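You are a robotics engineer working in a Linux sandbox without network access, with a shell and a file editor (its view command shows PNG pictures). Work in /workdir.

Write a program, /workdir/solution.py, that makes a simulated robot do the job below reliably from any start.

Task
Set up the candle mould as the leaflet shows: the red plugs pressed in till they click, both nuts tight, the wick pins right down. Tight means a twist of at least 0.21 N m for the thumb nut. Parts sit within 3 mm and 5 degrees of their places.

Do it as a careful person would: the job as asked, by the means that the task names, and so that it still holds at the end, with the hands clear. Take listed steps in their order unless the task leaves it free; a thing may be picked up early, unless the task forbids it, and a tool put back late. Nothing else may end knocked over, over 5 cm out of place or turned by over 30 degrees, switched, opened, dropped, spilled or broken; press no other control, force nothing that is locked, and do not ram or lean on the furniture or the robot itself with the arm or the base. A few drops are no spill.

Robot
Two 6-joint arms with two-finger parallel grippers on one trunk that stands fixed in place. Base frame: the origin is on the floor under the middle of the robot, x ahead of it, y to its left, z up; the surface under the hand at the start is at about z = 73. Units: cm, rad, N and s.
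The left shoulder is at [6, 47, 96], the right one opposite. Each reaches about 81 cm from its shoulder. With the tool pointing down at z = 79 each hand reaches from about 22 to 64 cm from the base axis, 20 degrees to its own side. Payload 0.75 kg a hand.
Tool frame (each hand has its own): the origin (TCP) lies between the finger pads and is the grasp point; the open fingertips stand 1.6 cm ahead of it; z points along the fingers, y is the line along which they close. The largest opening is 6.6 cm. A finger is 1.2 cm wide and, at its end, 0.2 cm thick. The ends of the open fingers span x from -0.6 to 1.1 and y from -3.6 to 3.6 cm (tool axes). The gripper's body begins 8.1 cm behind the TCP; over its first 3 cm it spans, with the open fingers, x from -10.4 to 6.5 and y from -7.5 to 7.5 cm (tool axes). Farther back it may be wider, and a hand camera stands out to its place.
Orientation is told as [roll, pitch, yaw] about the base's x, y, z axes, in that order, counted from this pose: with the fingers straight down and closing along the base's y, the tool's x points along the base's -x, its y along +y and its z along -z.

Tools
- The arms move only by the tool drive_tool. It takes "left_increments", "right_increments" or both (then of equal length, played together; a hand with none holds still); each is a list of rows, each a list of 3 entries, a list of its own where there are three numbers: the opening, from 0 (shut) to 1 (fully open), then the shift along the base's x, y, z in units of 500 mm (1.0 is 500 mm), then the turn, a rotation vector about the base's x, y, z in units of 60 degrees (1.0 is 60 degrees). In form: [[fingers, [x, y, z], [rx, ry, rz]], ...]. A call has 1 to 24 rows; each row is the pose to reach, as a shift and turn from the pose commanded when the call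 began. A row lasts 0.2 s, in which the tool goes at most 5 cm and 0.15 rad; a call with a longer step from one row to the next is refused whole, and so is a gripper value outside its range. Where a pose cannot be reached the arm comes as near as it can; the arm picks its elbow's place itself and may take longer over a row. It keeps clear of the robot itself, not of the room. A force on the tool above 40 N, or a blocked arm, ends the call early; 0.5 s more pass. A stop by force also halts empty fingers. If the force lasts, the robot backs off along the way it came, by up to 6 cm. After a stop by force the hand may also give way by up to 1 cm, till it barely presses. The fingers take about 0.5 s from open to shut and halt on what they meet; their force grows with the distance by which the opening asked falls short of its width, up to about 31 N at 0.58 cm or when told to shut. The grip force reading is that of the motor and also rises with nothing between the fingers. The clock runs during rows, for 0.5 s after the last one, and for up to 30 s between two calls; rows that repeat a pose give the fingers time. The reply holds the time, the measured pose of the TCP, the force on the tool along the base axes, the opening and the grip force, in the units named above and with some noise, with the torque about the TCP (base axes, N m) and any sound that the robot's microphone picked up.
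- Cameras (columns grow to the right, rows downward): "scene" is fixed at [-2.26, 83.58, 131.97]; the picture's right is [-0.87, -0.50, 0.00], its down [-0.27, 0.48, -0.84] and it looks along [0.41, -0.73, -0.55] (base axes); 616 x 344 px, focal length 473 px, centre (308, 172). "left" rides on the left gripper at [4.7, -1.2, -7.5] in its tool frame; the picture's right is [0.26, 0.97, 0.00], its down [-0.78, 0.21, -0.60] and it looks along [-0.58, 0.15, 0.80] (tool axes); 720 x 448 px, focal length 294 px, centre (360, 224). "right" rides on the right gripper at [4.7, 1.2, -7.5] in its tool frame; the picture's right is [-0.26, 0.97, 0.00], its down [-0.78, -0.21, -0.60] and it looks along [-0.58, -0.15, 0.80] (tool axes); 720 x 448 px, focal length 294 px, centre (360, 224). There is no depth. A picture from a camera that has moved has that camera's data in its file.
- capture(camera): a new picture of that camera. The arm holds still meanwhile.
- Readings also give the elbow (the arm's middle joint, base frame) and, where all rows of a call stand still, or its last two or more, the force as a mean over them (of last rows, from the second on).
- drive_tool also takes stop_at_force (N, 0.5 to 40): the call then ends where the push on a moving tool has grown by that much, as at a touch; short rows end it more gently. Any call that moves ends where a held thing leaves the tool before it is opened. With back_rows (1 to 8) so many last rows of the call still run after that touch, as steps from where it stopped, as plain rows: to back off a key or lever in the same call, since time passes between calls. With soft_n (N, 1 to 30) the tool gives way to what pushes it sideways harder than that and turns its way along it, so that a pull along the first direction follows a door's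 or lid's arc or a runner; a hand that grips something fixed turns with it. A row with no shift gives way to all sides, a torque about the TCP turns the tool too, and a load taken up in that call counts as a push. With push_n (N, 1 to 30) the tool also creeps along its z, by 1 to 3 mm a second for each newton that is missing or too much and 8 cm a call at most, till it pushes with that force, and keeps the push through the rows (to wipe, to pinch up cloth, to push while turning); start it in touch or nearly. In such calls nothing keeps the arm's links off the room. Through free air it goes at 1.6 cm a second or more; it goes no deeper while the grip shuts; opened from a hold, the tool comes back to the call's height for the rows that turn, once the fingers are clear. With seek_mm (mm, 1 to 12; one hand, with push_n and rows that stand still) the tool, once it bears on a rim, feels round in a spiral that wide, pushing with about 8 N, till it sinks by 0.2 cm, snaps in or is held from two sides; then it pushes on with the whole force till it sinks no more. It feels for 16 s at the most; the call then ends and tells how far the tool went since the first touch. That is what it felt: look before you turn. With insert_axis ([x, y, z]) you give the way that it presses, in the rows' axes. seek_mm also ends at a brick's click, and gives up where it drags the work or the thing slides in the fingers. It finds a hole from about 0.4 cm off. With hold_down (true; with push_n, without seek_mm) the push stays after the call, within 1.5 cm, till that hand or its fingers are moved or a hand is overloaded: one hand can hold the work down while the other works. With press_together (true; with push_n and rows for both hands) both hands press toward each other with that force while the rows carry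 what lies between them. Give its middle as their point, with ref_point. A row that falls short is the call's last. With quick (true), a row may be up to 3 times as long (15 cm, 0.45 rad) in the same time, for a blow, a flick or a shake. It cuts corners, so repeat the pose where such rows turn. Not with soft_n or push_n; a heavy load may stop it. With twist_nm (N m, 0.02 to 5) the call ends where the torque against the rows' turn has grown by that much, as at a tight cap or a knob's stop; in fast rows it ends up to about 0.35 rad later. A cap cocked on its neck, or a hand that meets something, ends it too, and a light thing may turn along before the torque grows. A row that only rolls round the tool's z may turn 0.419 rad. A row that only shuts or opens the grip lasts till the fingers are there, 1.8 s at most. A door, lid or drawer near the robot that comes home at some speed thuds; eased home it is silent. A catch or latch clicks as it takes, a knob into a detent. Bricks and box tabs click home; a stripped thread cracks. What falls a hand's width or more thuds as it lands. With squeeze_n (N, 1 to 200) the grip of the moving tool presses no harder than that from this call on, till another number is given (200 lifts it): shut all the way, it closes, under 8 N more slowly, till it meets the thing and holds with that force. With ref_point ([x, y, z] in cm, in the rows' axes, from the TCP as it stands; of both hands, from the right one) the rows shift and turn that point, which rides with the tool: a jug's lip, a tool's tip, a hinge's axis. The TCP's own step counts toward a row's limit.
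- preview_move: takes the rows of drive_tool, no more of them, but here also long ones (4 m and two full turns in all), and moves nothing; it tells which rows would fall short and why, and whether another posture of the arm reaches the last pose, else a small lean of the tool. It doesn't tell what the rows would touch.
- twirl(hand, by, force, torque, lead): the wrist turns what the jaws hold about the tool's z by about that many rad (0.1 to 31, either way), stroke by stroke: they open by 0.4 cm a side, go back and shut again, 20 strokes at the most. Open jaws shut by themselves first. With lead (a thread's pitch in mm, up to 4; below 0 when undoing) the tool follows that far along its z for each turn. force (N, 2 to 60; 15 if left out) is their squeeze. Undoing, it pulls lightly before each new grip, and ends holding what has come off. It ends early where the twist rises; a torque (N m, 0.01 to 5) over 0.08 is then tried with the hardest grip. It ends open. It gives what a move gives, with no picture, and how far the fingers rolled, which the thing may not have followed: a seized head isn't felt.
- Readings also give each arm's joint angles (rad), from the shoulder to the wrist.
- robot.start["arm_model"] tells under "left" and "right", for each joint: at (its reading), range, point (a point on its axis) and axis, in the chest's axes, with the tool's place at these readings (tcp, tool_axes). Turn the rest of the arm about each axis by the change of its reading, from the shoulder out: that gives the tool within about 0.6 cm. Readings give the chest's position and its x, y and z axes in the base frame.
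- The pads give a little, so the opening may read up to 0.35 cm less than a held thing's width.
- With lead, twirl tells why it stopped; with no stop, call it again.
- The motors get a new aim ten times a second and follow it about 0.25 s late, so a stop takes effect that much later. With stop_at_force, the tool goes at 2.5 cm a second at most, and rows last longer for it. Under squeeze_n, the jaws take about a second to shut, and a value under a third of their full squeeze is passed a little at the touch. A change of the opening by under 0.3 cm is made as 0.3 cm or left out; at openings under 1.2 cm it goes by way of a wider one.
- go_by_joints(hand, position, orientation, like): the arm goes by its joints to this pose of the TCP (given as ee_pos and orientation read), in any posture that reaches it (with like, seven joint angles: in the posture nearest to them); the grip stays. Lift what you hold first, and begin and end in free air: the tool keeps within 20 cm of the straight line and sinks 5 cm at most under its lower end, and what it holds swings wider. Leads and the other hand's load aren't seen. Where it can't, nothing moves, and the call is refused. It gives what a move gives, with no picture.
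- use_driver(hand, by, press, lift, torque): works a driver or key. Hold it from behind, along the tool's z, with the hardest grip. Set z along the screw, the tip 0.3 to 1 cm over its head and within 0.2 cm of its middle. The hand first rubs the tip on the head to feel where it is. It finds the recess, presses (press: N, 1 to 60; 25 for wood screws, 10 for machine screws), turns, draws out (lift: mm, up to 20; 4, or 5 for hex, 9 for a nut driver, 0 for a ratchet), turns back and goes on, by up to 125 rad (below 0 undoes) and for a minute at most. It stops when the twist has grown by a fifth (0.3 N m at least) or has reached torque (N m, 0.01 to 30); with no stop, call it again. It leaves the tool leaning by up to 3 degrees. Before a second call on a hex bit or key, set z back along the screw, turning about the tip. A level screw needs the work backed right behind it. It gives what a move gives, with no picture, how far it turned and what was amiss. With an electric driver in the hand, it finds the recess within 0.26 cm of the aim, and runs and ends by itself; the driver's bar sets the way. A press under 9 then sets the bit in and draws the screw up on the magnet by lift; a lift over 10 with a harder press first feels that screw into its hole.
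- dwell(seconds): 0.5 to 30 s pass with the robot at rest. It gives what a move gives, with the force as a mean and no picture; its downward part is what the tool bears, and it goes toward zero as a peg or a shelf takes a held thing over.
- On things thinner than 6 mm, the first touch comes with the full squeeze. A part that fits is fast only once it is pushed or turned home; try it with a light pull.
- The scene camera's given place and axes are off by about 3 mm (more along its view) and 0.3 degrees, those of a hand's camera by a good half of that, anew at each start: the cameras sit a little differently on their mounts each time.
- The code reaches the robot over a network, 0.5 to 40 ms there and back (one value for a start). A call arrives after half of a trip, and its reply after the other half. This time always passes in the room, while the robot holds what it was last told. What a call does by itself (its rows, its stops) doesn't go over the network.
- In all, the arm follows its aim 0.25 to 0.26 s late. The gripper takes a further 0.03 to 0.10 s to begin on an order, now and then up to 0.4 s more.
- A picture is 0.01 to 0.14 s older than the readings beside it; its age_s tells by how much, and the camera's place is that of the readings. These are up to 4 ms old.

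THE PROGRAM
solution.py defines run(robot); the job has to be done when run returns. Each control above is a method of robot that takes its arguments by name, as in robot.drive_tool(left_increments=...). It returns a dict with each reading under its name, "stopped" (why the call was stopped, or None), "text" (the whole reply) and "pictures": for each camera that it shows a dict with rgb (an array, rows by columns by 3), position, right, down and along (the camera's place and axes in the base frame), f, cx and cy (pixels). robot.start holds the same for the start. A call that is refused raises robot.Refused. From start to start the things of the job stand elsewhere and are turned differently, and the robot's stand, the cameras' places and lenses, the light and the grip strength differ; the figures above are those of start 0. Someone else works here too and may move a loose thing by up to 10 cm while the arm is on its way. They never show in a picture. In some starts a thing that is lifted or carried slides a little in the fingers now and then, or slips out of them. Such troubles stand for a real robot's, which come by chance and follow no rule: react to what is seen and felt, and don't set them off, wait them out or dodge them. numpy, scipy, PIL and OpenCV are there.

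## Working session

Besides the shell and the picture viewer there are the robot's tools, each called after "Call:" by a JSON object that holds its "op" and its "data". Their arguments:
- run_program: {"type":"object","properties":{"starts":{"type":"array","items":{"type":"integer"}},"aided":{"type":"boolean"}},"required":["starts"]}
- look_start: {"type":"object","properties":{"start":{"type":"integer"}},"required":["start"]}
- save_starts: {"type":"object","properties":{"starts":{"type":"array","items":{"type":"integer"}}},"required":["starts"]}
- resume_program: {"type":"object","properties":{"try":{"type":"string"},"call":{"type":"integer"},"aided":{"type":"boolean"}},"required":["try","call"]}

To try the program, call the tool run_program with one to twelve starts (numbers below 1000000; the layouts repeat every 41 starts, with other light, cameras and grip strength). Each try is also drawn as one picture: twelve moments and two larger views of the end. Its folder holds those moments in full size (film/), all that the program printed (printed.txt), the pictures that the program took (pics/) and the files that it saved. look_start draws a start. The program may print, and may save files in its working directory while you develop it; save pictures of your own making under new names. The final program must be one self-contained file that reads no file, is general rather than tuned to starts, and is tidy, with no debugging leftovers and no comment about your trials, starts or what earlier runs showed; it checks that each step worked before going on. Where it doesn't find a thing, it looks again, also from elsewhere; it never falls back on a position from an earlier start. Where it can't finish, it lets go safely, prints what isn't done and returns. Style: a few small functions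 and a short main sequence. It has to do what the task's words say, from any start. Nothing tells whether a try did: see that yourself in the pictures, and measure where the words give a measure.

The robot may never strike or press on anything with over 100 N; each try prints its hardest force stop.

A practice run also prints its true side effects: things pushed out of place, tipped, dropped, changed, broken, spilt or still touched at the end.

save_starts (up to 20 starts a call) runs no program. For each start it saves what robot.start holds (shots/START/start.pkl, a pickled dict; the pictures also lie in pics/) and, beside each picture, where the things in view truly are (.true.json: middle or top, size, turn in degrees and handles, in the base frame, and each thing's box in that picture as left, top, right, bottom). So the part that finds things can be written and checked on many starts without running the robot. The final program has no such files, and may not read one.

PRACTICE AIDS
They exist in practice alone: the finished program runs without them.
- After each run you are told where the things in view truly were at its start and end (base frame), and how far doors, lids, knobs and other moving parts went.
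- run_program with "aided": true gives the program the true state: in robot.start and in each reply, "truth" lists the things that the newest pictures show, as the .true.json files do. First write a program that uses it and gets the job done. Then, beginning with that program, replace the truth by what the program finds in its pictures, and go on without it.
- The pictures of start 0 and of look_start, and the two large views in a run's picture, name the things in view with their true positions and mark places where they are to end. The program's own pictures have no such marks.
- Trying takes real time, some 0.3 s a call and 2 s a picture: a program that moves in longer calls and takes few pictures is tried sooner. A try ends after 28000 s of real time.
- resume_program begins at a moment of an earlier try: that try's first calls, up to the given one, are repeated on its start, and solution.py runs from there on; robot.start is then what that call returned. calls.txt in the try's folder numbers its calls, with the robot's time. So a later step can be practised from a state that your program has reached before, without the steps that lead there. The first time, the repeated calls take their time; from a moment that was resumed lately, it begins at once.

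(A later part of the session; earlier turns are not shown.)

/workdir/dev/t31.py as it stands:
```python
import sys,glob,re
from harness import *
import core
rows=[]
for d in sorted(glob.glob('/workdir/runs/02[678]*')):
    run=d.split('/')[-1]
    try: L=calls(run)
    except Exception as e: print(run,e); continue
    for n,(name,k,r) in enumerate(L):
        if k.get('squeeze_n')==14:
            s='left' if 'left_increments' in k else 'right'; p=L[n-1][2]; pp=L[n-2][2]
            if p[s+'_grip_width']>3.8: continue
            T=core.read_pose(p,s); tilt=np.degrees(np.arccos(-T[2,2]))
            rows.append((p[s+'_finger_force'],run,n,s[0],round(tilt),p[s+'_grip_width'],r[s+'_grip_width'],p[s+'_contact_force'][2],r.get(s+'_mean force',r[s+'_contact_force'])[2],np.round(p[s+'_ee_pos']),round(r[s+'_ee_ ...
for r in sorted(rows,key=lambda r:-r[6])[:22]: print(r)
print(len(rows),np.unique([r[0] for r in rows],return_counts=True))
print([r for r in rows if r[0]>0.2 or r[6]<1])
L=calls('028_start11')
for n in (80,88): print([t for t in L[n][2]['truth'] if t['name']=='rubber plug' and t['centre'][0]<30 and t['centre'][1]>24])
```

Call:
{"op": "run_program", "data": {"starts": [4,15,20,21,29,47,59,74,14,16,0,28], "aided": true}}

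```text
start 4: the program ran to its end; ended at 881 s after 431 calls; force stops 0; side effects: mould plug1 on the floor; picture: runs/029_start4/film.png
truly, at the start (base frame, cm): pouring pan middle [30.9, 4.9, 73.7], turned 89.0 degrees; wick bar middle [41.4, 7.8, 73.6], turned -101.0 degrees; mould tube middle [55.7, 0.9, 77.2], turned 143.0 degrees; wick pin middle [58.2, -14.5, 80.0], turned -90.0 degrees; mould tube middle [43.9, -12.7, 77.2], turned 150.0 degrees; wick pin middle [58.2, -17.9, 80.0], turned -90.0 degrees; mould tube middle [37.3, -32.7, 77.2], turned 179.0 degrees; wick pin middle [58.2, -21.3, 80.0], turned -90.0 degrees; mould tube middle [56.7, -7.0, 77.2], turned -157.0 degrees; wick pin middle [58.2, -24.7, 80.0], turned -90.0 degrees; rubber plug middle [32.5, 38.0, 74.2], turned 30.0 degrees; rubber plug middle [35.1, 25.1, 74.2], turned 171.0 degrees; rubber plug middle [34.8, 31.1, 74.2], turned -92.0 degrees; rubber plug middle [45.3, 28.9, 74.2], turned -101.0 degrees; thumb nut middle [51.9, 26.3, 73.7], turned 85.0 degrees; thumb nut middle [55.4, 20.5, 73.7], turned 144.0 degrees
truly, at the end (base frame, cm): pouring pan middle [30.9, 4.9, 73.7], turned 89.0 degrees; wick bar middle [37.0, 7.3, 73.6], turned -91.0 degrees; mould tube middle [36.9, -10.8, 77.2], turned 125.0 degrees; wick pin middle [58.2, -14.5, 80.0], turned -90.0 degrees; mould tube middle [43.9, -12.7, 77.2], turned 150.0 degrees; wick pin middle [58.2, -17.9, 80.0], turned -90.0 degrees; mould tube middle [37.3, -32.7, 77.2], turned 179.0 degrees; wick pin middle [58.2, -21.3, 80.0], turned -90.0 degrees; mould tube middle [31.3, -12.8, 77.2], turned 179.0 degrees; wick pin middle [58.2, -24.7, 80.0], turned -90.0 degrees; rubber plug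 middle [32.5, 38.0, 74.2], turned 30.0 degrees; rubber plug middle [-58.5, 123.6, 1.2], turned 77.0 degrees; rubber plug middle [34.8, 31.1, 74.2], turned -92.0 degrees; rubber plug middle [50.2, -2.5, 75.4], turned -63.0 degrees; thumb nut middle [51.9, 26.3, 73.7], turned 85.0 degrees; thumb nut middle [55.4, 20.5, 73.7], turned 144.0 degrees
Trying again, since the fingers got no good hold of a plug.
Trying again, since a plug does not go into its place.
Trying again, since a plug does not go into its place.
Not done: a plug does not go into its place. Still to be put in place: plugs, tubes, pan, bar, nuts, pins.

start 15: the program ran to its end; ended at 1535 s after 695 calls; force stops 0; side effects: none; picture: runs/029_start15/film.png
truly, at the start (base frame, cm): wick bar middle [30.3, -0.5, 73.6], turned -81.0 degrees; mould tube middle [47.0, -2.3, 77.2], turned -73.0 degrees; wick pin middle [48.2, -19.5, 80.0], turned -90.0 degrees; mould tube middle [32.6, -38.5, 77.2], turned -175.0 degrees; wick pin middle [48.2, -22.9, 80.0], turned -90.0 degrees; mould tube middle [30.2, -18.5, 77.2], turned 7.0 degrees; wick pin middle [48.2, -26.3, 80.0], turned -90.0 degrees; mould tube middle [27.8, -27.8, 77.2], turned -55.0 degrees; wick pin middle [48.2, -29.7, 80.0], turned -90.0 degrees; rubber plug middle [21.9, 29.7, 74.2], turned -102.0 degrees; rubber plug middle [35.8, 27.4, 74.2], turned 35.0 degrees; rubber plug middle [48.0, 12.5, 74.2], turned 173.0 degrees; thumb nut middle [48.3, 30.0, 73.7], turned 114.0 degrees; thumb nut middle [47.4, 6.2, 73.7], turned 67.0 degrees; mould leaflet middle [62.3, -0.4, 86.3], turned -92.0 degrees
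truly, at the end (base frame, cm): pouring pan middle [40.2, -0.1, 84.8], turned -90.0 degrees; wick bar middle [40.2, 0.0, 86.1], turned -90.0 degrees; mould tube middle [40.2, 7.5, 79.8], turned -76.0 degrees; wick pin middle [40.1, 7.5, 82.1], turned -19.0 degrees; mould tube middle [40.2, -7.5, 79.8], turned -120.0 degrees; wick pin middle [40.2, 2.6, 82.1], turned -16.0 degrees; mould tube middle [40.2, 2.5, 79.8], turned 25.0 degrees; wick pin middle [40.1, -2.6, 82.1], turned -100.0 degrees; mould tube middle [40.2, -2.5, 79.8], turned -52.0 degrees; wick pin middle [40.1, -7.5, 82.1], turned -64.0 degrees; rubber plug middle [40.2, 7.5, 75.4], turned -34.0 degrees; rubber plug middle [40.2, 2.5, 75.4], turned -32.0 degrees; rubber plug middle [40.2, -2.5, 75.4], turned 14.0 degrees; rubber plug middle [40.2, -7.5, 75.4], turned -162.0 degrees; thumb nut middle [40.2, 11.8, 87.4], turned 43.0 degrees; thumb nut middle [40.2, -11.8, 87.4], turned 23.0 degrees
truly, parts that move: green gift box lid flap turns from 90 (shut) to 0 (open) degrees: 0 at the start, 0 to 0 on the way, 0 at the end; green gift box lid turns from 90 (shut) to 0 (open) degrees: -0 at the start, -0 to -0 on the way, -0 at the end
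Trying again, since the fingers got no good hold of a plug.
Trying again, since stopped in row 12 (left hand): the held thing left the tool; the commanded pose is now the measured one.
The candle mould is set up.

start 20: the program ran to its end; ended at 1377 s after 618 calls; force stops 0; side effects: none; picture: runs/029_start20/film.png
truly, at the start (base frame, cm): pouring pan middle [28.5, -6.0, 73.7], turned -66.0 degrees; wick bar middle [45.8, 14.6, 73.6], turned -93.0 degrees; mould tube middle [28.1, -28.8, 77.2], turned 3.0 degrees; wick pin middle [48.2, -14.5, 80.0], turned -90.0 degrees; mould tube middle [37.0, -37.5, 77.2], turned -3.0 degrees; wick pin middle [48.2, -17.9, 80.0], turned -90.0 degrees; mould tube middle [42.2, -15.2, 77.2], turned -47.0 degrees; wick pin middle [48.2, -21.3, 80.0], turned -90.0 degrees; mould tube middle [42.3, -30.4, 77.2], turned 168.0 degrees; wick pin middle [48.2, -24.7, 80.0], turned -90.0 degrees; rubber plug middle [22.8, 32.9, 74.2], turned -79.0 degrees; rubber plug middle [28.9, 32.5, 74.2], turned 176.0 degrees; rubber plug middle [24.3, 12.7, 74.2], turned 178.0 degrees; thumb nut middle [41.0, 34.6, 73.7], turned -62.0 degrees; thumb nut middle [39.1, 26.9, 73.7], turned 17.0 degrees; mould leaflet middle [61.9, 1.5, 86.3], turned -90.0 degrees
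truly, at the end (base frame, cm): pouring pan middle [40.2, 5.1, 84.8], turned -90.0 degrees; wick bar middle [40.1, 5.0, 86.1], turned -90.0 degrees; mould tube middle [40.2, 7.6, 79.8], turned -27.0 degrees; wick pin middle [40.2, 12.6, 82.1], turned -18.0 degrees; mould tube middle [40.3, -2.5, 79.8], turned 58.0 degrees; wick pin middle [40.1, 7.5, 82.1], turned -19.0 degrees; mould tube middle [40.2, 12.4, 79.8], turned 9.0 degrees; wick pin middle [40.2, 2.5, 82.1], turned -101.0 degrees; mould tube middle [40.2, 2.5, 79.8], turned -161.0 degrees; wick pin middle [40.2, -2.5, 82.1], turned -53.0 degrees; rubber plug middle [40.2, 7.5, 75.4], turned -113.0 degrees; rubber plug middle [40.2, 12.5, 75.4], turned -17.0 degrees; rubber plug middle [40.2, 2.5, 75.4], turned 154.0 degrees; rubber plug middle [40.2, -2.5, 75.4], turned -100.0 degrees; thumb nut middle [40.2, 16.8, 87.4], turned -154.0 degrees; thumb nut middle [40.2, -6.8, 87.4], turned -64.0 degrees
truly, parts that move: green gift box lid flap turns from 90 (shut) to 0 (open) degrees: 0 at the start, 0 to 0 on the way, 0 at the end; green gift box lid turns from 90 (shut) to 0 (open) degrees: -0 at the start, -0 to -0 on the way, -0 at the end
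The candle mould is set up.

start 21: the program ran to its end; ended at 1440 s after 638 calls; force stops 0; side effects: none; picture: runs/029_start21/film.png
truly, at the start (base frame, cm): pouring pan middle [27.5, -9.7, 73.7], turned -84.0 degrees; wick bar middle [35.8, -8.5, 73.6], turned -86.0 degrees; mould tube middle [46.1, -33.9, 77.2], turned -153.0 degrees; wick pin middle [53.2, -19.5, 80.0], turned -90.0 degrees; mould tube middle [29.3, -38.5, 77.2], turned 125.0 degrees; wick pin middle [53.2, -22.9, 80.0], turned -90.0 degrees; mould tube middle [51.0, -5.9, 77.2], turned 9.0 degrees; wick pin middle [53.2, -26.3, 80.0], turned -90.0 degrees; mould tube middle [38.2, -26.5, 77.2], turned 10.0 degrees; wick pin middle [53.2, -29.7, 80.0], turned -90.0 degrees; rubber plug middle [27.7, 26.2, 74.2], turned -111.0 degrees; rubber plug middle [35.3, 14.5, 74.2], turned -94.0 degrees; rubber plug middle [39.0, 27.9, 74.2], turned -82.0 degrees; rubber plug middle [28.3, 18.8, 74.2], turned -45.0 degrees; thumb nut middle [51.0, 25.9, 73.7], turned 39.0 degrees; thumb nut middle [51.1, 20.0, 73.7], turned -27.0 degrees
truly, at the end (base frame, cm): pouring pan middle [45.3, 0.1, 84.8], turned 90.0 degrees; wick bar middle [45.2, 0.0, 86.1], turned -90.0 degrees; mould tube middle [45.2, -2.5, 79.8], turned -121.0 degrees; wick pin middle [45.3, 7.5, 82.1], turned -29.0 degrees; mould tube middle [45.2, -7.4, 79.8], turned -174.0 degrees; wick pin middle [45.3, 2.6, 82.1], turned -29.0 degrees; mould tube middle [45.2, 7.5, 79.8], turned -23.0 degrees; wick pin middle [45.3, -2.4, 82.1], turned -29.0 degrees; mould tube middle [45.2, 2.6, 79.8], turned 29.0 degrees; rubber plug middle [45.2, 2.5, 75.4], turned -129.0 degrees; rubber plug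 middle [45.2, -7.5, 75.4], turned -46.0 degrees; rubber plug middle [45.2, 7.5, 75.4], turned -13.0 degrees; rubber plug middle [45.2, -2.5, 75.4], turned -8.0 degrees; thumb nut middle [45.2, 11.8, 87.4], turned -65.0 degrees; thumb nut middle [45.2, -11.8, 87.4], turned -80.0 degrees; tea packet middle [28.7, -49.0, 73.9], turned -90.0 degrees
Trying again, since a pan is not where it was.
The candle mould is set up.

start 29: the program ran to its end; ended at 1452 s after 651 calls; force stops 0; side effects: none; picture: runs/029_start29/film.png
truly, at the start (base frame, cm): pouring pan middle [21.2, 2.6, 73.7], turned -92.0 degrees; wick bar middle [31.4, 4.5, 73.6], turned -100.0 degrees; mould tube middle [30.0, -25.0, 77.2], turned -146.0 degrees; wick pin middle [48.2, -14.5, 80.0], turned -90.0 degrees; mould tube middle [33.2, -17.7, 77.2], turned 144.0 degrees; wick pin middle [48.2, -17.9, 80.0], turned -90.0 degrees; mould tube middle [47.0, 7.1, 77.2], turned -57.0 degrees; wick pin middle [48.2, -21.3, 80.0], turned -90.0 degrees; mould tube middle [40.4, -19.5, 77.2], turned -36.0 degrees; wick pin middle [48.2, -24.7, 80.0], turned -90.0 degrees; rubber plug middle [20.4, 30.8, 74.2], turned 61.0 degrees; rubber plug middle [20.4, 20.8, 74.2], turned 103.0 degrees; rubber plug middle [39.5, 33.1, 74.2], turned -39.0 degrees; rubber plug middle [28.6, 25.9, 74.2], turned -64.0 degrees; thumb nut middle [47.2, 33.4, 73.7], turned 115.0 degrees; thumb nut middle [41.2, 26.3, 73.7], turned 76.0 degrees
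truly, at the end (base frame, cm): pouring pan middle [40.2, 4.9, 84.8], turned -90.0 degrees; wick bar middle [40.2, 5.0, 86.1], turned -90.0 degrees; mould tube middle [40.3, -2.5, 79.8], turned -112.0 degrees; wick pin middle [40.3, 12.5, 82.1], turned -19.0 degrees; mould tube middle [40.2, 7.5, 79.8], turned 156.0 degrees; wick pin middle [40.2, 7.4, 82.1], turned -19.0 degrees; mould tube middle [40.2, 12.5, 79.8], turned -94.0 degrees; wick pin middle [40.2, 2.5, 82.1], turned -101.0 degrees; mould tube middle [40.2, 2.5, 79.8], turned -19.0 degrees; wick pin middle [40.3, -2.4, 82.1], turned -53.0 degrees; rubber plug middle [40.2, 12.5, 75.4], turned -161.0 degrees; rubber plug middle [40.2, 7.5, 75.4], turned -106.0 degrees; rubber plug middle [40.2, 2.5, 75.4], turned -67.0 degrees; rubber plug middle [40.2, -2.5, 75.4], turned -51.0 degrees; thumb nut middle [40.2, 16.8, 87.4], turned 18.0 degrees; thumb nut middle [40.2, -6.8, 87.4], turned -19.0 degrees
Trying again, since the fingers got no good hold of a plug.
The candle mould is set up.

start 47: the program ran to its end; ended at 1394 s after 656 calls; force stops 0; side effects: none; picture: runs/029_start47/film.png
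truly, at the start (base frame, cm): pouring pan middle [24.6, -12.2, 73.7], turned -89.0 degrees; wick bar middle [31.3, -13.0, 73.6], turned -85.0 degrees; mould tube middle [35.3, -37.4, 77.2], turned -131.0 degrees; wick pin middle [53.2, -29.5, 80.0], turned -90.0 degrees; mould tube middle [47.1, -40.5, 77.2], turned -156.0 degrees; wick pin middle [53.2, -32.9, 80.0], turned -90.0 degrees; mould tube middle [52.3, -20.1, 77.2], turned -142.0 degrees; wick pin middle [53.2, -36.3, 80.0], turned -90.0 degrees; mould tube middle [59.9, -40.3, 77.2], turned 52.0 degrees; wick pin middle [53.2, -39.7, 80.0], turned -90.0 degrees; rubber plug middle [26.7, 17.0, 74.2], turned -23.0 degrees; rubber plug middle [25.7, 6.3, 74.2], turned -156.0 degrees; rubber plug middle [34.7, 20.6, 74.2], turned -118.0 degrees; rubber plug middle [40.4, 11.2, 74.2], turned -62.0 degrees; thumb nut middle [42.5, 19.1, 73.7], turned -73.0 degrees; thumb nut middle [50.8, 15.7, 73.7], turned 142.0 degrees
truly, at the end (base frame, cm): pouring pan middle [45.2, -10.0, 84.8], turned -90.0 degrees; wick bar middle [45.2, -10.0, 86.1], turned -90.0 degrees; mould tube middle [45.2, -7.5, 79.8], turned -91.0 degrees; wick pin middle [45.2, -2.4, 82.1], turned -26.0 degrees; mould tube middle [45.2, -17.5, 79.8], turned -92.0 degrees; wick pin middle [45.3, -7.5, 82.1], turned -23.0 degrees; mould tube middle [45.2, -2.5, 79.8], turned -135.0 degrees; wick pin middle [45.1, -12.6, 82.1], turned -61.0 degrees; mould tube middle [45.2, -12.6, 79.8], turned 110.0 degrees; wick pin middle [45.2, -17.5, 82.1], turned -62.0 degrees; rubber plug middle [45.2, -12.5, 75.4], turned -101.0 degrees; rubber plug middle [45.2, -7.5, 75.4], turned 180.0 degrees; rubber plug middle [45.2, -2.5, 75.4], turned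 -95.0 degrees; rubber plug middle [45.2, -17.5, 75.4], turned -111.0 degrees; thumb nut middle [45.2, 1.8, 87.4], turned -139.0 degrees; thumb nut middle [45.2, -21.8, 87.4], turned 23.0 degrees
The candle mould is set up.

start 59: the program ran to its end; ended at 1835 s after 841 calls; force stops 0; side effects: none; picture: runs/029_start59/film.png
truly, at the start (base frame, cm): pouring pan middle [35.8, 1.9, 73.7], turned -90.0 degrees; wick bar middle [61.5, 17.9, 73.6], turned 96.0 degrees; mould tube middle [54.9, -43.2, 77.2], turned -169.0 degrees; wick pin middle [63.2, -19.5, 80.0], turned -90.0 degrees; mould tube middle [48.4, -10.3, 77.2], turned 12.0 degrees; wick pin middle [63.2, -22.9, 80.0], turned -90.0 degrees; mould tube middle [45.1, -4.5, 77.2], turned 163.0 degrees; wick pin middle [63.2, -26.3, 80.0], turned -90.0 degrees; mould tube middle [44.8, -28.9, 77.2], turned 143.0 degrees; wick pin middle [63.2, -29.7, 80.0], turned -90.0 degrees; rubber plug middle [37.6, 27.4, 74.2], turned -110.0 degrees; rubber plug middle [41.7, 20.2, 74.2], turned -85.0 degrees; rubber plug middle [52.8, 30.4, 74.2], turned -116.0 degrees; rubber plug middle [48.3, 9.6, 74.2], turned 159.0 degrees; thumb nut middle [53.2, 21.7, 73.7], turned 176.0 degrees; thumb nut middle [48.1, 17.8, 73.7], turned 173.0 degrees
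truly, at the end (base frame, cm): pouring pan middle [55.2, 0.0, 84.8], turned -90.0 degrees; wick bar middle [55.1, -0.1, 86.1], turned 90.0 degrees; mould tube middle [55.2, -7.5, 79.8], turned -98.0 degrees; wick pin middle [55.2, 2.5, 82.1], turned -35.0 degrees; mould tube middle [55.2, -2.6, 79.8], turned -23.0 degrees; wick pin middle [55.2, -2.5, 82.1], turned -34.0 degrees; mould tube middle [55.2, 2.5, 79.8], turned 166.0 degrees; wick pin middle [55.2, -7.5, 82.1], turned -71.0 degrees; mould tube middle [55.2, 7.6, 79.8], turned 166.0 degrees; wick pin middle [54.8, 7.3, 83.0], turned -112.0 degrees; rubber plug middle [55.2, 2.5, 75.4], turned -52.0 degrees; rubber plug middle [55.2, -2.5, 75.4], turned -24.0 degrees; rubber plug middle [55.2, 7.5, 75.4], turned -134.0 degrees; rubber plug middle [55.2, -7.5, 75.4], turned 96.0 degrees; thumb nut middle [55.2, 11.8, 87.4], turned 76.0 degrees; thumb nut middle [55.2, -11.8, 87.4], turned 87.0 degrees
Trying again, since stopped in row 9 (right hand): the held thing left the tool; the commanded pose is now the measured one.
The candle mould is set up.

start 74: the program ran to its end; ended at 1590 s after 725 calls; force stops 0; side effects: none; picture: runs/029_start74/film.png
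truly, at the start (base frame, cm): pouring pan middle [32.8, -5.3, 73.7], turned -96.0 degrees; wick bar middle [44.3, -2.6, 73.6], turned 85.0 degrees; mould tube middle [55.9, -3.6, 77.2], turned 106.0 degrees; wick pin middle [58.2, -24.5, 80.0], turned -90.0 degrees; mould tube middle [31.0, -31.0, 77.2], turned 111.0 degrees; wick pin middle [58.2, -27.9, 80.0], turned -90.0 degrees; mould tube middle [44.5, -24.6, 77.2], turned -15.0 degrees; wick pin middle [58.2, -31.3, 80.0], turned -90.0 degrees; mould tube middle [38.0, -25.7, 77.2], turned -98.0 degrees; wick pin middle [58.2, -34.7, 80.0], turned -90.0 degrees; rubber plug middle [33.1, 20.7, 74.2], turned -94.0 degrees; rubber plug middle [34.7, 13.9, 74.2], turned 40.0 degrees; rubber plug middle [42.0, 21.0, 74.2], turned -100.0 degrees; rubber plug middle [49.6, 20.5, 74.2], turned -98.0 degrees; thumb nut middle [56.6, 16.0, 73.7], turned -101.0 degrees; thumb nut middle [47.0, 14.7, 73.7], turned -114.0 degrees
truly, at the end (base frame, cm): pouring pan middle [50.2, -5.0, 84.8], turned -90.0 degrees; wick bar middle [50.2, -4.9, 86.1], turned 90.0 degrees; mould tube middle [50.2, -12.5, 79.8], turned 90.0 degrees; wick pin middle [50.2, 2.5, 82.1], turned -41.0 degrees; mould tube middle [50.2, -7.6, 79.8], turned 132.0 degrees; wick pin middle [50.3, -2.4, 82.1], turned -29.0 degrees; mould tube middle [50.2, 2.6, 79.8], turned 52.0 degrees; wick pin middle [50.3, -7.4, 82.1], turned -28.0 degrees; mould tube middle [50.2, -2.4, 79.8], turned -87.0 degrees; wick pin middle [50.1, -12.5, 82.1], turned -41.0 degrees; rubber plug middle [50.2, -12.5, 75.4], turned -30.0 degrees; rubber plug middle [50.2, -2.5, 75.4], turned -87.0 degrees; rubber plug middle [50.2, -7.5, 75.4], turned -114.0 degrees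; thumb nut middle [50.2, 6.8, 87.4], turned -139.0 degrees; thumb nut middle [50.2, -16.8, 87.4], turned 123.0 degrees; tea packet middle [33.7, -54.0, 73.9], turned -90.0 degrees
Trying again, since stopped in row 10 (right hand): the held thing left the tool; the commanded pose is now the measured one.
Trying again, since stopped in row 6 (left hand): the held thing left the tool; the commanded pose is now the measured one.
The candle mould is set up.

start 14: the program ran to its end; ended at 1622 s after 752 calls; force stops 0; side effects: none; picture: runs/029_start14/film.png
truly, at the start (base frame, cm): pouring pan middle [37.5, -1.3, 73.7], turned -80.0 degrees; wick bar middle [40.7, -31.4, 73.6], turned -89.0 degrees; mould tube middle [55.8, -16.9, 77.2], turned 18.0 degrees; wick pin middle [58.2, -24.5, 80.0], turned -90.0 degrees; mould tube middle [31.1, -25.6, 77.2], turned 83.0 degrees; wick pin middle [58.2, -27.9, 80.0], turned -90.0 degrees; mould tube middle [46.2, -35.8, 77.2], turned 3.0 degrees; wick pin middle [58.2, -31.3, 80.0], turned -90.0 degrees; mould tube middle [33.7, -33.2, 77.2], turned -2.0 degrees; wick pin middle [58.2, -34.7, 80.0], turned -90.0 degrees; rubber plug middle [36.4, 24.2, 74.2], turned -166.0 degrees; rubber plug middle [36.7, 17.8, 74.2], turned -86.0 degrees; rubber plug middle [43.2, 23.6, 74.2], turned -157.0 degrees; rubber plug middle [56.3, 12.0, 74.2], turned -64.0 degrees; thumb nut middle [50.5, 22.3, 73.7], turned 104.0 degrees; thumb nut middle [58.0, -2.3, 73.7], turned 154.0 degrees
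truly, at the end (base frame, cm): pouring pan middle [50.1, -5.0, 84.8], turned -90.0 degrees; wick bar middle [50.2, -4.9, 86.1], turned 90.0 degrees; mould tube middle [50.2, -12.5, 79.8], turned -21.0 degrees; wick pin middle [50.3, 2.6, 82.1], turned -53.0 degrees; mould tube middle [50.2, -2.5, 79.8], turned 111.0 degrees; wick pin middle [50.1, -2.5, 82.1], turned -29.0 degrees; mould tube middle [50.2, -7.5, 79.8], turned 53.0 degrees; wick pin middle [50.2, -7.4, 82.1], turned -29.0 degrees; mould tube middle [50.2, 2.5, 79.8], turned 56.0 degrees; wick pin middle [50.2, -12.5, 82.1], turned -52.0 degrees; rubber plug middle [50.2, 2.5, 75.4], turned -151.0 degrees; rubber plug middle [50.2, -12.5, 75.4], turned -163.0 degrees; rubber plug middle [50.2, -2.5, 75.4], turned -147.0 degrees; rubber plug middle [50.2, -7.5, 75.4], turned -31.0 degrees; thumb nut middle [50.2, 6.8, 87.4], turned -20.0 degrees; thumb nut middle [50.2, -16.8, 87.4], turned 124.0 degrees
The candle mould is set up.

start 16: the program ran to its end; ended at 2019 s after 943 calls; force stops 0; side effects: none; picture: runs/029_start16/film.png
truly, at the start (base frame, cm): pouring pan middle [31.3, -25.3, 73.7], turned -86.0 degrees; wick bar middle [40.8, -12.2, 73.6], turned -87.0 degrees; mould tube middle [49.9, -57.5, 77.2], turned -15.0 degrees; wick pin middle [58.2, -34.5, 80.0], turned -90.0 degrees; mould tube middle [38.0, -51.4, 77.2], turned 7.0 degrees; wick pin middle [58.2, -37.9, 80.0], turned -90.0 degrees; mould tube middle [57.0, -23.6, 77.2], turned 119.0 degrees; wick pin middle [58.2, -41.3, 80.0], turned -90.0 degrees; mould tube middle [43.7, -36.9, 77.2], turned 129.0 degrees; wick pin middle [58.2, -44.7, 80.0], turned -90.0 degrees; rubber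 plug middle [35.8, 13.1, 74.2], turned -74.0 degrees; rubber plug middle [33.6, 0.0, 74.2], turned -109.0 degrees; rubber plug middle [44.9, 13.0, 74.2], turned 69.0 degrees; rubber plug middle [45.0, 6.6, 74.2], turned -92.0 degrees; thumb nut middle [58.5, 12.0, 73.7], turned -128.0 degrees; thumb nut middle [53.7, 6.1, 73.7], turned -163.0 degrees
truly, at the end (base frame, cm): pouring pan middle [31.3, -25.3, 73.7], turned -86.0 degrees; wick bar middle [40.8, -12.2, 73.6], turned -87.0 degrees; mould tube middle [49.9, -57.5, 77.2], turned -15.0 degrees; wick pin middle [58.2, -34.5, 80.0], turned -90.0 degrees; mould tube middle [50.2, -17.5, 79.9], turned 85.0 degrees; wick pin middle [58.2, -37.9, 80.0], turned -90.0 degrees; mould tube middle [50.2, -7.5, 79.9], turned -175.0 degrees; wick pin middle [58.2, -41.3, 80.0], turned -90.0 degrees; mould tube middle [50.2, -12.5, 79.9], turned 176.0 degrees; wick pin middle [58.2, -44.7, 80.0], turned -90.0 degrees; rubber plug middle [50.2, -12.5, 75.4], turned -97.0 degrees; rubber plug middle [50.2, -17.5, 75.4], turned -119.0 degrees; rubber plug middle [50.2, -7.5, 75.4], turned 19.0 degrees; rubber plug middle [50.2, -22.5, 75.4], turned -164.0 degrees; thumb nut middle [60.6, 13.0, 73.7], turned -158.0 degrees; thumb nut middle [53.7, 6.1, 73.7], turned -163.0 degrees
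Trying again, since the fingers got no good hold of a tube.
Not done: a tube could not be put in its place. Still to be put in place: tubes, pan, bar, nuts, pins.

start 0: the program ran to its end; ended at 1781 s after 785 calls; force stops 0; side effects: none; picture: runs/029_start0/film.png
truly, at the start (base frame, cm): pouring pan middle [31.5, 11.0, 73.7], turned -97.0 degrees; wick bar middle [44.0, 12.5, 73.6], turned 92.0 degrees; mould tube middle [45.5, -23.8, 77.2], turned 6.0 degrees; wick pin middle [58.2, -9.5, 80.0], turned -90.0 degrees; mould tube middle [49.3, -15.2, 77.2], turned 97.0 degrees; wick pin middle [58.2, -12.9, 80.0], turned -90.0 degrees; wick pin middle [58.2, -16.3, 80.0], turned -90.0 degrees; mould tube middle [56.8, 13.0, 77.2], turned -106.0 degrees; wick pin middle [58.2, -19.7, 80.0], turned -90.0 degrees; rubber plug middle [32.9, 40.2, 74.2], turned -1.0 degrees; rubber plug middle [30.2, 31.3, 74.2], turned -100.0 degrees; rubber plug middle [50.0, 32.2, 74.2], turned 154.0 degrees; rubber plug middle [40.4, 33.9, 74.2], turned -95.0 degrees; thumb nut middle [59.5, 41.8, 73.7], turned -148.0 degrees; thumb nut middle [56.2, 29.2, 73.7], turned -164.0 degrees; green gift box left lid wing middle [33.0, -64.6, 73.1], turned to 0.0 degrees (shut 90.0, open 0.0)
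truly, at the end (base frame, cm): pouring pan middle [50.2, 10.0, 84.8], turned 90.0 degrees; wick bar middle [50.2, 10.0, 86.1], turned 90.0 degrees; mould tube middle [50.2, 7.5, 79.8], turned 14.0 degrees; wick pin middle [50.3, 17.4, 82.1], turned -42.0 degrees; mould tube middle [50.2, 2.5, 79.8], turned -179.0 degrees; wick pin middle [50.2, 7.5, 82.1], turned -36.0 degrees; mould tube middle [50.2, 12.5, 79.8], turned 130.0 degrees; wick pin middle [50.2, 2.6, 82.1], turned -25.0 degrees; mould tube middle [50.2, 17.5, 79.8], turned -154.0 degrees; wick pin middle [50.3, 12.6, 82.1], turned -99.0 degrees; rubber plug middle [50.2, 17.5, 75.4], turned -6.0 degrees; rubber plug middle [50.2, 12.5, 75.4], turned -94.0 degrees; rubber plug middle [50.2, 2.5, 75.4], turned 114.0 degrees; rubber plug middle [50.2, 7.5, 75.4], turned -119.0 degrees; thumb nut middle [50.2, 21.8, 87.4], turned 110.0 degrees; thumb nut middle [50.2, -1.8, 87.4], turned 128.0 degrees
truly, parts that move: green gift box left lid wing turns from 90 (shut) to 0 (open) degrees: 0 at the start, 0 to 0 on the way, 0 at the end
Trying again, since a bar is not where it was.
Trying again, since stopped in row 5 (left hand): the held thing left the tool; the commanded pose is now the measured one.
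The candle mould is set up.

start 28: the program ran to its end; ended at 1733 s after 805 calls; force stops 0; side effects: none; picture: runs/029_start28/film.png
truly, at the start (base frame, cm): pouring pan middle [33.4, -11.4, 73.7], turned -86.0 degrees; wick bar middle [41.7, -2.7, 73.6], turned -85.0 degrees; mould tube middle [45.7, -34.8, 77.2], turned 155.0 degrees; wick pin middle [58.2, -19.5, 80.0], turned -90.0 degrees; mould tube middle [56.5, -9.1, 77.2], turned 78.0 degrees; wick pin middle [58.2, -22.9, 80.0], turned -90.0 degrees; mould tube middle [51.9, -40.8, 77.2], turned -4.0 degrees; wick pin middle [58.2, -26.3, 80.0], turned -90.0 degrees; mould tube middle [42.7, -27.7, 77.2], turned 55.0 degrees; wick pin middle [58.2, -29.7, 80.0], turned -90.0 degrees; rubber plug middle [31.5, 25.6, 74.2], turned -86.0 degrees; rubber plug middle [30.6, 18.4, 74.2], turned 12.0 degrees; rubber plug middle [45.4, 28.7, 74.2], turned 137.0 degrees; rubber plug middle [40.0, 21.2, 74.2], turned 111.0 degrees; thumb nut middle [54.2, 29.4, 73.7], turned -23.0 degrees; thumb nut middle [51.9, 21.1, 73.7], turned 24.0 degrees
truly, at the end (base frame, cm): pouring pan middle [50.3, 0.0, 84.8], turned 90.0 degrees; wick bar middle [50.2, 0.1, 86.1], turned -90.0 degrees; mould tube middle [50.2, -2.5, 79.8], turned -177.0 degrees; wick pin middle [50.3, 7.6, 82.1], turned -29.0 degrees; mould tube middle [50.2, 7.5, 79.8], turned 56.0 degrees; wick pin middle [50.3, 2.6, 82.1], turned -31.0 degrees; mould tube middle [50.2, -7.5, 79.8], turned 66.0 degrees; wick pin middle [50.3, -2.4, 82.1], turned -31.0 degrees; mould tube middle [50.2, 2.5, 79.8], turned 33.0 degrees; rubber plug middle [50.2, -2.5, 75.4], turned -67.0 degrees; rubber plug middle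 [50.2, 7.5, 75.4], turned 93.0 degrees; rubber plug middle [50.2, 2.5, 75.4], turned 154.0 degrees; rubber plug middle [50.2, -7.5, 75.4], turned 113.0 degrees; thumb nut middle [50.2, 11.8, 87.4], turned 178.0 degrees; tea packet middle [33.7, -49.0, 73.9], turned -90.0 degrees; beeswax tealight middle [42.7, -49.5, 73.8], turned -90.0 degrees
Trying again, since out of the right arm's reach.
Trying again, since stopped in row 5 (right hand): the held thing left the tool; the commanded pose is now the measured one.
The candle mould is set up.
```

```bash
cd /workdir; cat dev/bg/out.txt | grep -v "^  screw" | cut -c1-60 | awk '{printf "%s %s %s %s | ", $1,$2,$3,$4}'; echo; grep FAIL dev/bg/out.txt | cut -c1-250; sed -n '/== checkpoint explored/,$p' runs/029_start4/log.txt | sed -n '22,75p' | cut -c1-200
```

```text
29 (40, 5) 16s | 26 (40, 5) 41s | 10 (40, -5) 61s | 6 (45, -10) 89s | shove -1 4.218501280813253 [[-6.30074013 | [-6.02239128 8.66781942 0.3 ]] | 34 (40, 5) 77s | 23 (45, 0) 323s | 3 (40, -5) 194s | 15 (40, 0) 36s | 20 (40, 5) 39s | 12 (55, -5) 35s | 18 (55, 0) 41s | 31 (55, -10) 35s | 29 (40, 5) 41s | 26 (40, 5) 45s | 10 (40, -5) 45s | 6 (45, -10) 37s | shove -1 4.218501280813253 [[-6.30074013 | [-6.02239128 8.66781942 0.3 ]] | 34 (40, 5) 51s | 23 (45, 0) 38s | 3 (40, -5) 54s | 15 (40, 0) 34s | 20 (40, 5) 18s | 12 (55, -5) 17s | 18 (55, 0) 20s | 31 (55, -10) 40s | 29 (40, 5) 39s | 26 (40, 5) 40s | 10 (40, -5) 8s | 6 (45, -10) 17s | shove -1 4.218501280813253 [[-6.30074013 | [-6.02239128 8.66781942 0.3 ]] | 34 (40, 5) 19s | 23 (45, 0) 15s | 3 (40, -5) 32s | 15 (40, 0) 17s | 20 (40, 5) 17s | 12 (55, -5) 18s | 18 (55, 0) 23s | 31 (55, -10) 15s | 
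29 (40, 5) 16s baL0->-11,-4(0.0) plL20(0.8) plL0(0.1) plL-30(2.1) FAIL there is no way to bring a plug to its place
10 (40, -5) 8s plL42(1.3) plL28(0.9) plL10(0.5) FAIL there is no way to bring a plug to its place
    width 1.89 33.3 off [ 0.19 -0.11  0.54]
    in hand [-1.1  0.   1.2] [-0.1  0.1  1. ] [0.56, 0.52] 77 base [(1.0, 19)] [ 0. -0.  0.] 
         true-est [ 2.1 -0.6 -0.3] -90.0 0
       settle [2.8, 2.9, 2.0]
    check bar [-0.3  0.4 -0. ] [ 0.   0.1 -1.2] 0.93 0.95 83 error 0.01         true-est [ 0.6 -0.3 -0. ] -91.0 0
  pick plug [-4.9 23.9  0. ] left tilt 28 0 hd -72 to [ 0.  -7.5  1.2] hd -48 cost 0.8 t 246.3 call 112
    located [0.02 0.03 0.02] 0.88 66 others []
       settle [3.0, 2.5, 1.9, 0.9]
    width 3.2 11.5 off [ 0.27 -0.14  0.36]
Trying again, since the fingers got no good hold of a plug.
  found plug [-4.37 23.83  0.04] [-0.  0.  1.] 0.88 234
    check plug [ 0.  -0.6  0.8] [ 0.1  0.  -0. ] 0.28 0.23 50 error 0.08         true-est [-151.  276.  -12.] 171.0 0
    check plug [ 0.2 -0.8  1. ] [ 0.1 -0.  -0. ] 0.26 0.31 68 error 0.1         true-est [-43. 263. -12.] -97.0 0
    check plug [-5.  -1.8  0.6] [ 0.1 -0.3 -0. ] 0.29 0.3 70 error 0.07         true-est [-43. 213. -12.] -97.0 0
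    check plug [ 1.8 -2.7  1.9] [0.2 0.3 0. ] 0.23 0.22 111 error 0.2         true-est [-43. 163. -12.] -97.0 0
  pick plug [-4.4 23.8  0. ] left tilt 35 0 hd -72 to [ 0.  -7.5  1.2] hd -48 cost 0.9 t 281.8 call 129
    located [0.02 0.04 0.02] 0.78 66 others []
       settle [1.8, 2.0, 2.0, 1.1]
    width 2.62 12.4 off [ 0.37 -0.12  0.29]
    in hand [-0.8  1.3  2.6] [ 0.2  1.  -0.2] [0.41, 0.39] 50 base [(0.87, 47)] [-0.  -0.2 -0. ] 
         true-est [ 5.2  0.1 -0.1] -66.0 1
       settle [0.6]
      probe [ 0.26 -0.32  2.03] [-0.1 -0.7 -0.2] [-3.0, 4.3, 5.4] 2.78 0
    in hand [-1.2  1.2  2.6] [ 0.5  1.5 -0.1] [0.34, 0.4] 50 base [(0.79, 47)] [ 0.  -0.2 -0. ] 
         true-est [ 4.4  0.1 -0.6] -66.0 1
       settle [1.3, 1.6, 1.3, 0.5]
      probe [ 0.22 -0.2   2.01] [ 0.  -0.9  0.2] [-4.9, 6.7, 7.1] 2.78 0
    in hand [-0.9  1.3  2.4] [ 0.8  1.4 -0.2] [0.38, 0.4] 50 base [(0.74, 47)] [ 0.2 -0.2  0. ] 
         true-est [ 4.3 -0.1  0.1] -66.0 0
       settle [1.1, 2.5, 1.4, 1.0]
      probe [ 0.28 -0.23  2.03] [-0.  -0.6  0.1] [-5.0, 5.3, 6.8] 2.78 0
    in hand [-0.8  1.4  2.3] [ 0.7  1.2 -0.2] [0.38, 0.47] 50 base [(0.77, 47)] [ 0.1 -0.2 -0.1] 
         true-est [ 4.5 -0.1 -0.5] -66.0 0
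       settle [0.5]
      probe [ 0.16 -0.25  2.02] [-0.1 -0.9  0.1] [-3.4, 3.9, 5.4] 2.78 0
    in hand [-0.9  1.2  2.4] [ 0.7  1.  -0.1] [0.37, 0.43] 51 base [(0.83, 46)] [-0.1 -0.1 -0.1] 
         true-est [4.5 0.2 0. ] -66.0 1
       settle [2.1, 1.7, 0.2]
      probe [ 0.31 -0.14  2.02] [-0.3 -0.9  0.2] [-3.1, 3.7, 5.4] 2.78 0
    in hand [-1.   1.3  2.4] [ 0.6  1.3 -0.2] [0.4, 0.39] 50 base [(0.79, 48)] [ 0.   0.1 -0. ] 
         true-est [ 4.9 -0.2 -0.1] -66.0 1
       settle [0.9]
      probe [ 0.34 -0.37  2.03] [-0.2 -0.9  0.2] [-3.5, 2.6, 4.7] 2.78 0
    in hand [-1.   1.4  2.5] [ 0.5  1.8 -0.2] [0.37, 0.54] 50 base [(0.75, 47)] [ 0.  -0.2 -0. ] 
         true-est [ 5.2 -0.1 -0.1] -66.0 1
       settle [1.3, 0.3]
      probe [ 0.54 -0.16  2.02] [-0.1 -0.8  0. ] [-4.4, 4.9, 7.5] 2.78 0
    in hand [-1.2  1.3  2.6] [ 0.7  1.4 -0.1] [0.4, 0.38] 50 base [(0.78, 46)] [ 0.1 -0.1  0.1] 
         true-est [ 5.1 -0.7 -0.2] -66.0 1
       settle [2.0, 0.7]
      probe [-0.08 -0.34  2.04] [-0.2 -0.9  0.4] [-4.8, 4.9, 6.4] 2.78 0
    in hand [-1.1  1.4  2.4] [ 0.6  1.6 -0.2] [0.45, 0.39] 50 base [(0.76, 51)] [0.  0.1 0. ] 
         true-est [ 4.3 -1.3 -2.8] -66.0 1
       settle [1.3, 0.6]
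```

```bash
cd /workdir; for s in 15 29; do grep -B5 -A8 "no good hold" runs/029_start$s/log.txt | cut -c1-200; done; cd dev; sed -i 's/02\[678\]/029/' t31.py; sed -i '/^L=calls/,$d' t31.py; python t31.py | head -12
```

```text
    check plug [-0.2 -0.2  0.4] [ 0.   0.3 -0. ] 0.83 0.81 58 error 0.05         true-est [0. 0. 0.] -32.0 0
  pick plug [-18.3  29.6   0. ] left tilt -30 0 hd -35 to [0.  7.5 1.2] hd -121 cost 1.8 t 290.4 call 134
    located [-0.    0.03 -0.  ] 0.83 75 others []
       settle [1.2]
    width 0.0 20.3 off [ 0.07 -0.09  0.18]
Trying again, since the fingers got no good hold of a plug.
  found plug [-8.49 29.25 -0.03] [-0.  0.  1.] 0.82 232
    check plug [-0.8 -2.1  1.4] [ 0.  -0.1  0. ] 0.35 0.37 132 error 0.14         true-est [   0. -100.    0.] 14.0 0
  pick plug [-8.5 29.3 -0. ] left tilt 35 0 hd -59 to [0.  7.5 1.2] hd 11 cost 1.3 t 315.9 call 148
    located [0.09 0.   0.02] 0.82 66 others [('tube', 35, 0.24, 21)]
       settle [3.6, 1.8, 0.8]
    width 2.44 11.7 off [ 0.06 -0.05  0.19]
    in hand [-0.5  0.1  0.6] [-0.   0.3  0. ] [0.73, 0.76] 49 base [(0.79, 46)] [-0.2 -0.2  0. ] 
         true-est [ 0.6  0.3 -0.3] -34.0 0
    check plug [-0.4 -0.2  0.1] [ 0.   0.2 -0. ] 0.88 0.94 49 error 0.02         true-est [0. 0. 0.] -106.0 0
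  pick plug [-19.9  25.8   0. ] left tilt -30 0 hd -24 to [0.  7.5 1.2] hd -129 cost 1.9 t 315.6 call 140
    located [ 0.1  -0.11  0.03] 0.87 76 others []
       settle [0.4]
    width 0.0 4.8 off [-0.02 -0.08  0.2 ]
Trying again, since the fingers got no good hold of a plug.
  found plug [-17.35  17.73   0.04] [-0.  0.  1.] 0.77 230
    check plug [-1.4 -1.9  0.3] [ 0.2 -0.1 -0. ] 0.33 0.34 50 error 0.03         true-est [  0. -50.   0.] -106.0 0
  pick plug [-17.3  17.7   0. ] left tilt 42 0 hd -127 to [0.  7.5 1.2] hd 3 cost 1.6 t 340.2 call 154
    located [ 0.05 -0.03  0.02] 0.7 66 others []
       settle [0.7]
    width 2.48 10.9 off [ 0.16 -0.05  0.27]
    in hand [-1.1  0.   0.5] [-0.2 -0.1  0. ] [0.8, 0.77] 51 base [(0.88, 43)] [-0.3 -0.1 -0.2] 
         true-est [ 1.5  0.3 -0.2] -162.0 1
(0.1, '029_start4', 120, 'l', 28, 3.39, 3.2, 5.9, 9.21, array([46., 28., 76.]), 0.06)
(0.0, '029_start59', 125, 'r', 34, 3.39, 2.77, 1.4, 1.09, array([54., -7., 78.]), -0.09)
(0.1, '029_start4', 214, 'l', 19, 3.33, 2.75, 9.0, 11.04, array([35., 25., 76.]), 0.05)
(0.1, '029_start4', 296, 'l', 28, 3.49, 2.72, 9.6, 10.55, array([35., 25., 76.]), 0.08)
(0.2, '029_start20', 84, 'l', 3, 3.38, 2.62, 1.5, 1.72, array([29., 32., 76.]), -0.04)
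(0.4, '029_start4', 138, 'l', 35, 3.26, 2.62, 5.9, 7.92, array([46., 28., 76.]), 0.08)
(0.0, '029_start20', 121, 'l', 36, 3.33, 2.6, 0.7, 1.17, array([21., 22., 77.]), -0.02)
(0.1, '029_start15', 103, 'l', 10, 3.37, 2.59, 2.8, 8.27, array([36., 27., 76.]), 0.0)
(0.0, '029_start0', 128, 'l', 34, 3.33, 2.58, 1.1, 1.48, array([32., 39., 76.]), -0.03)
(0.1, '029_start20', 102, 'l', 15, 3.35, 2.58, 0.7, 1.09, array([24., 32., 76.]), -0.02)
(0.0, '029_start47', 99, 'r', 4, 3.37, 2.58, 1.1, 3.91, array([26.,  6., 77.]), -0.11)
(0.1, '029_start29', 102, 'l', 3, 3.36, 2.56, 2.8, 3.04, array([40., 33., 76.]), 0.01)
```

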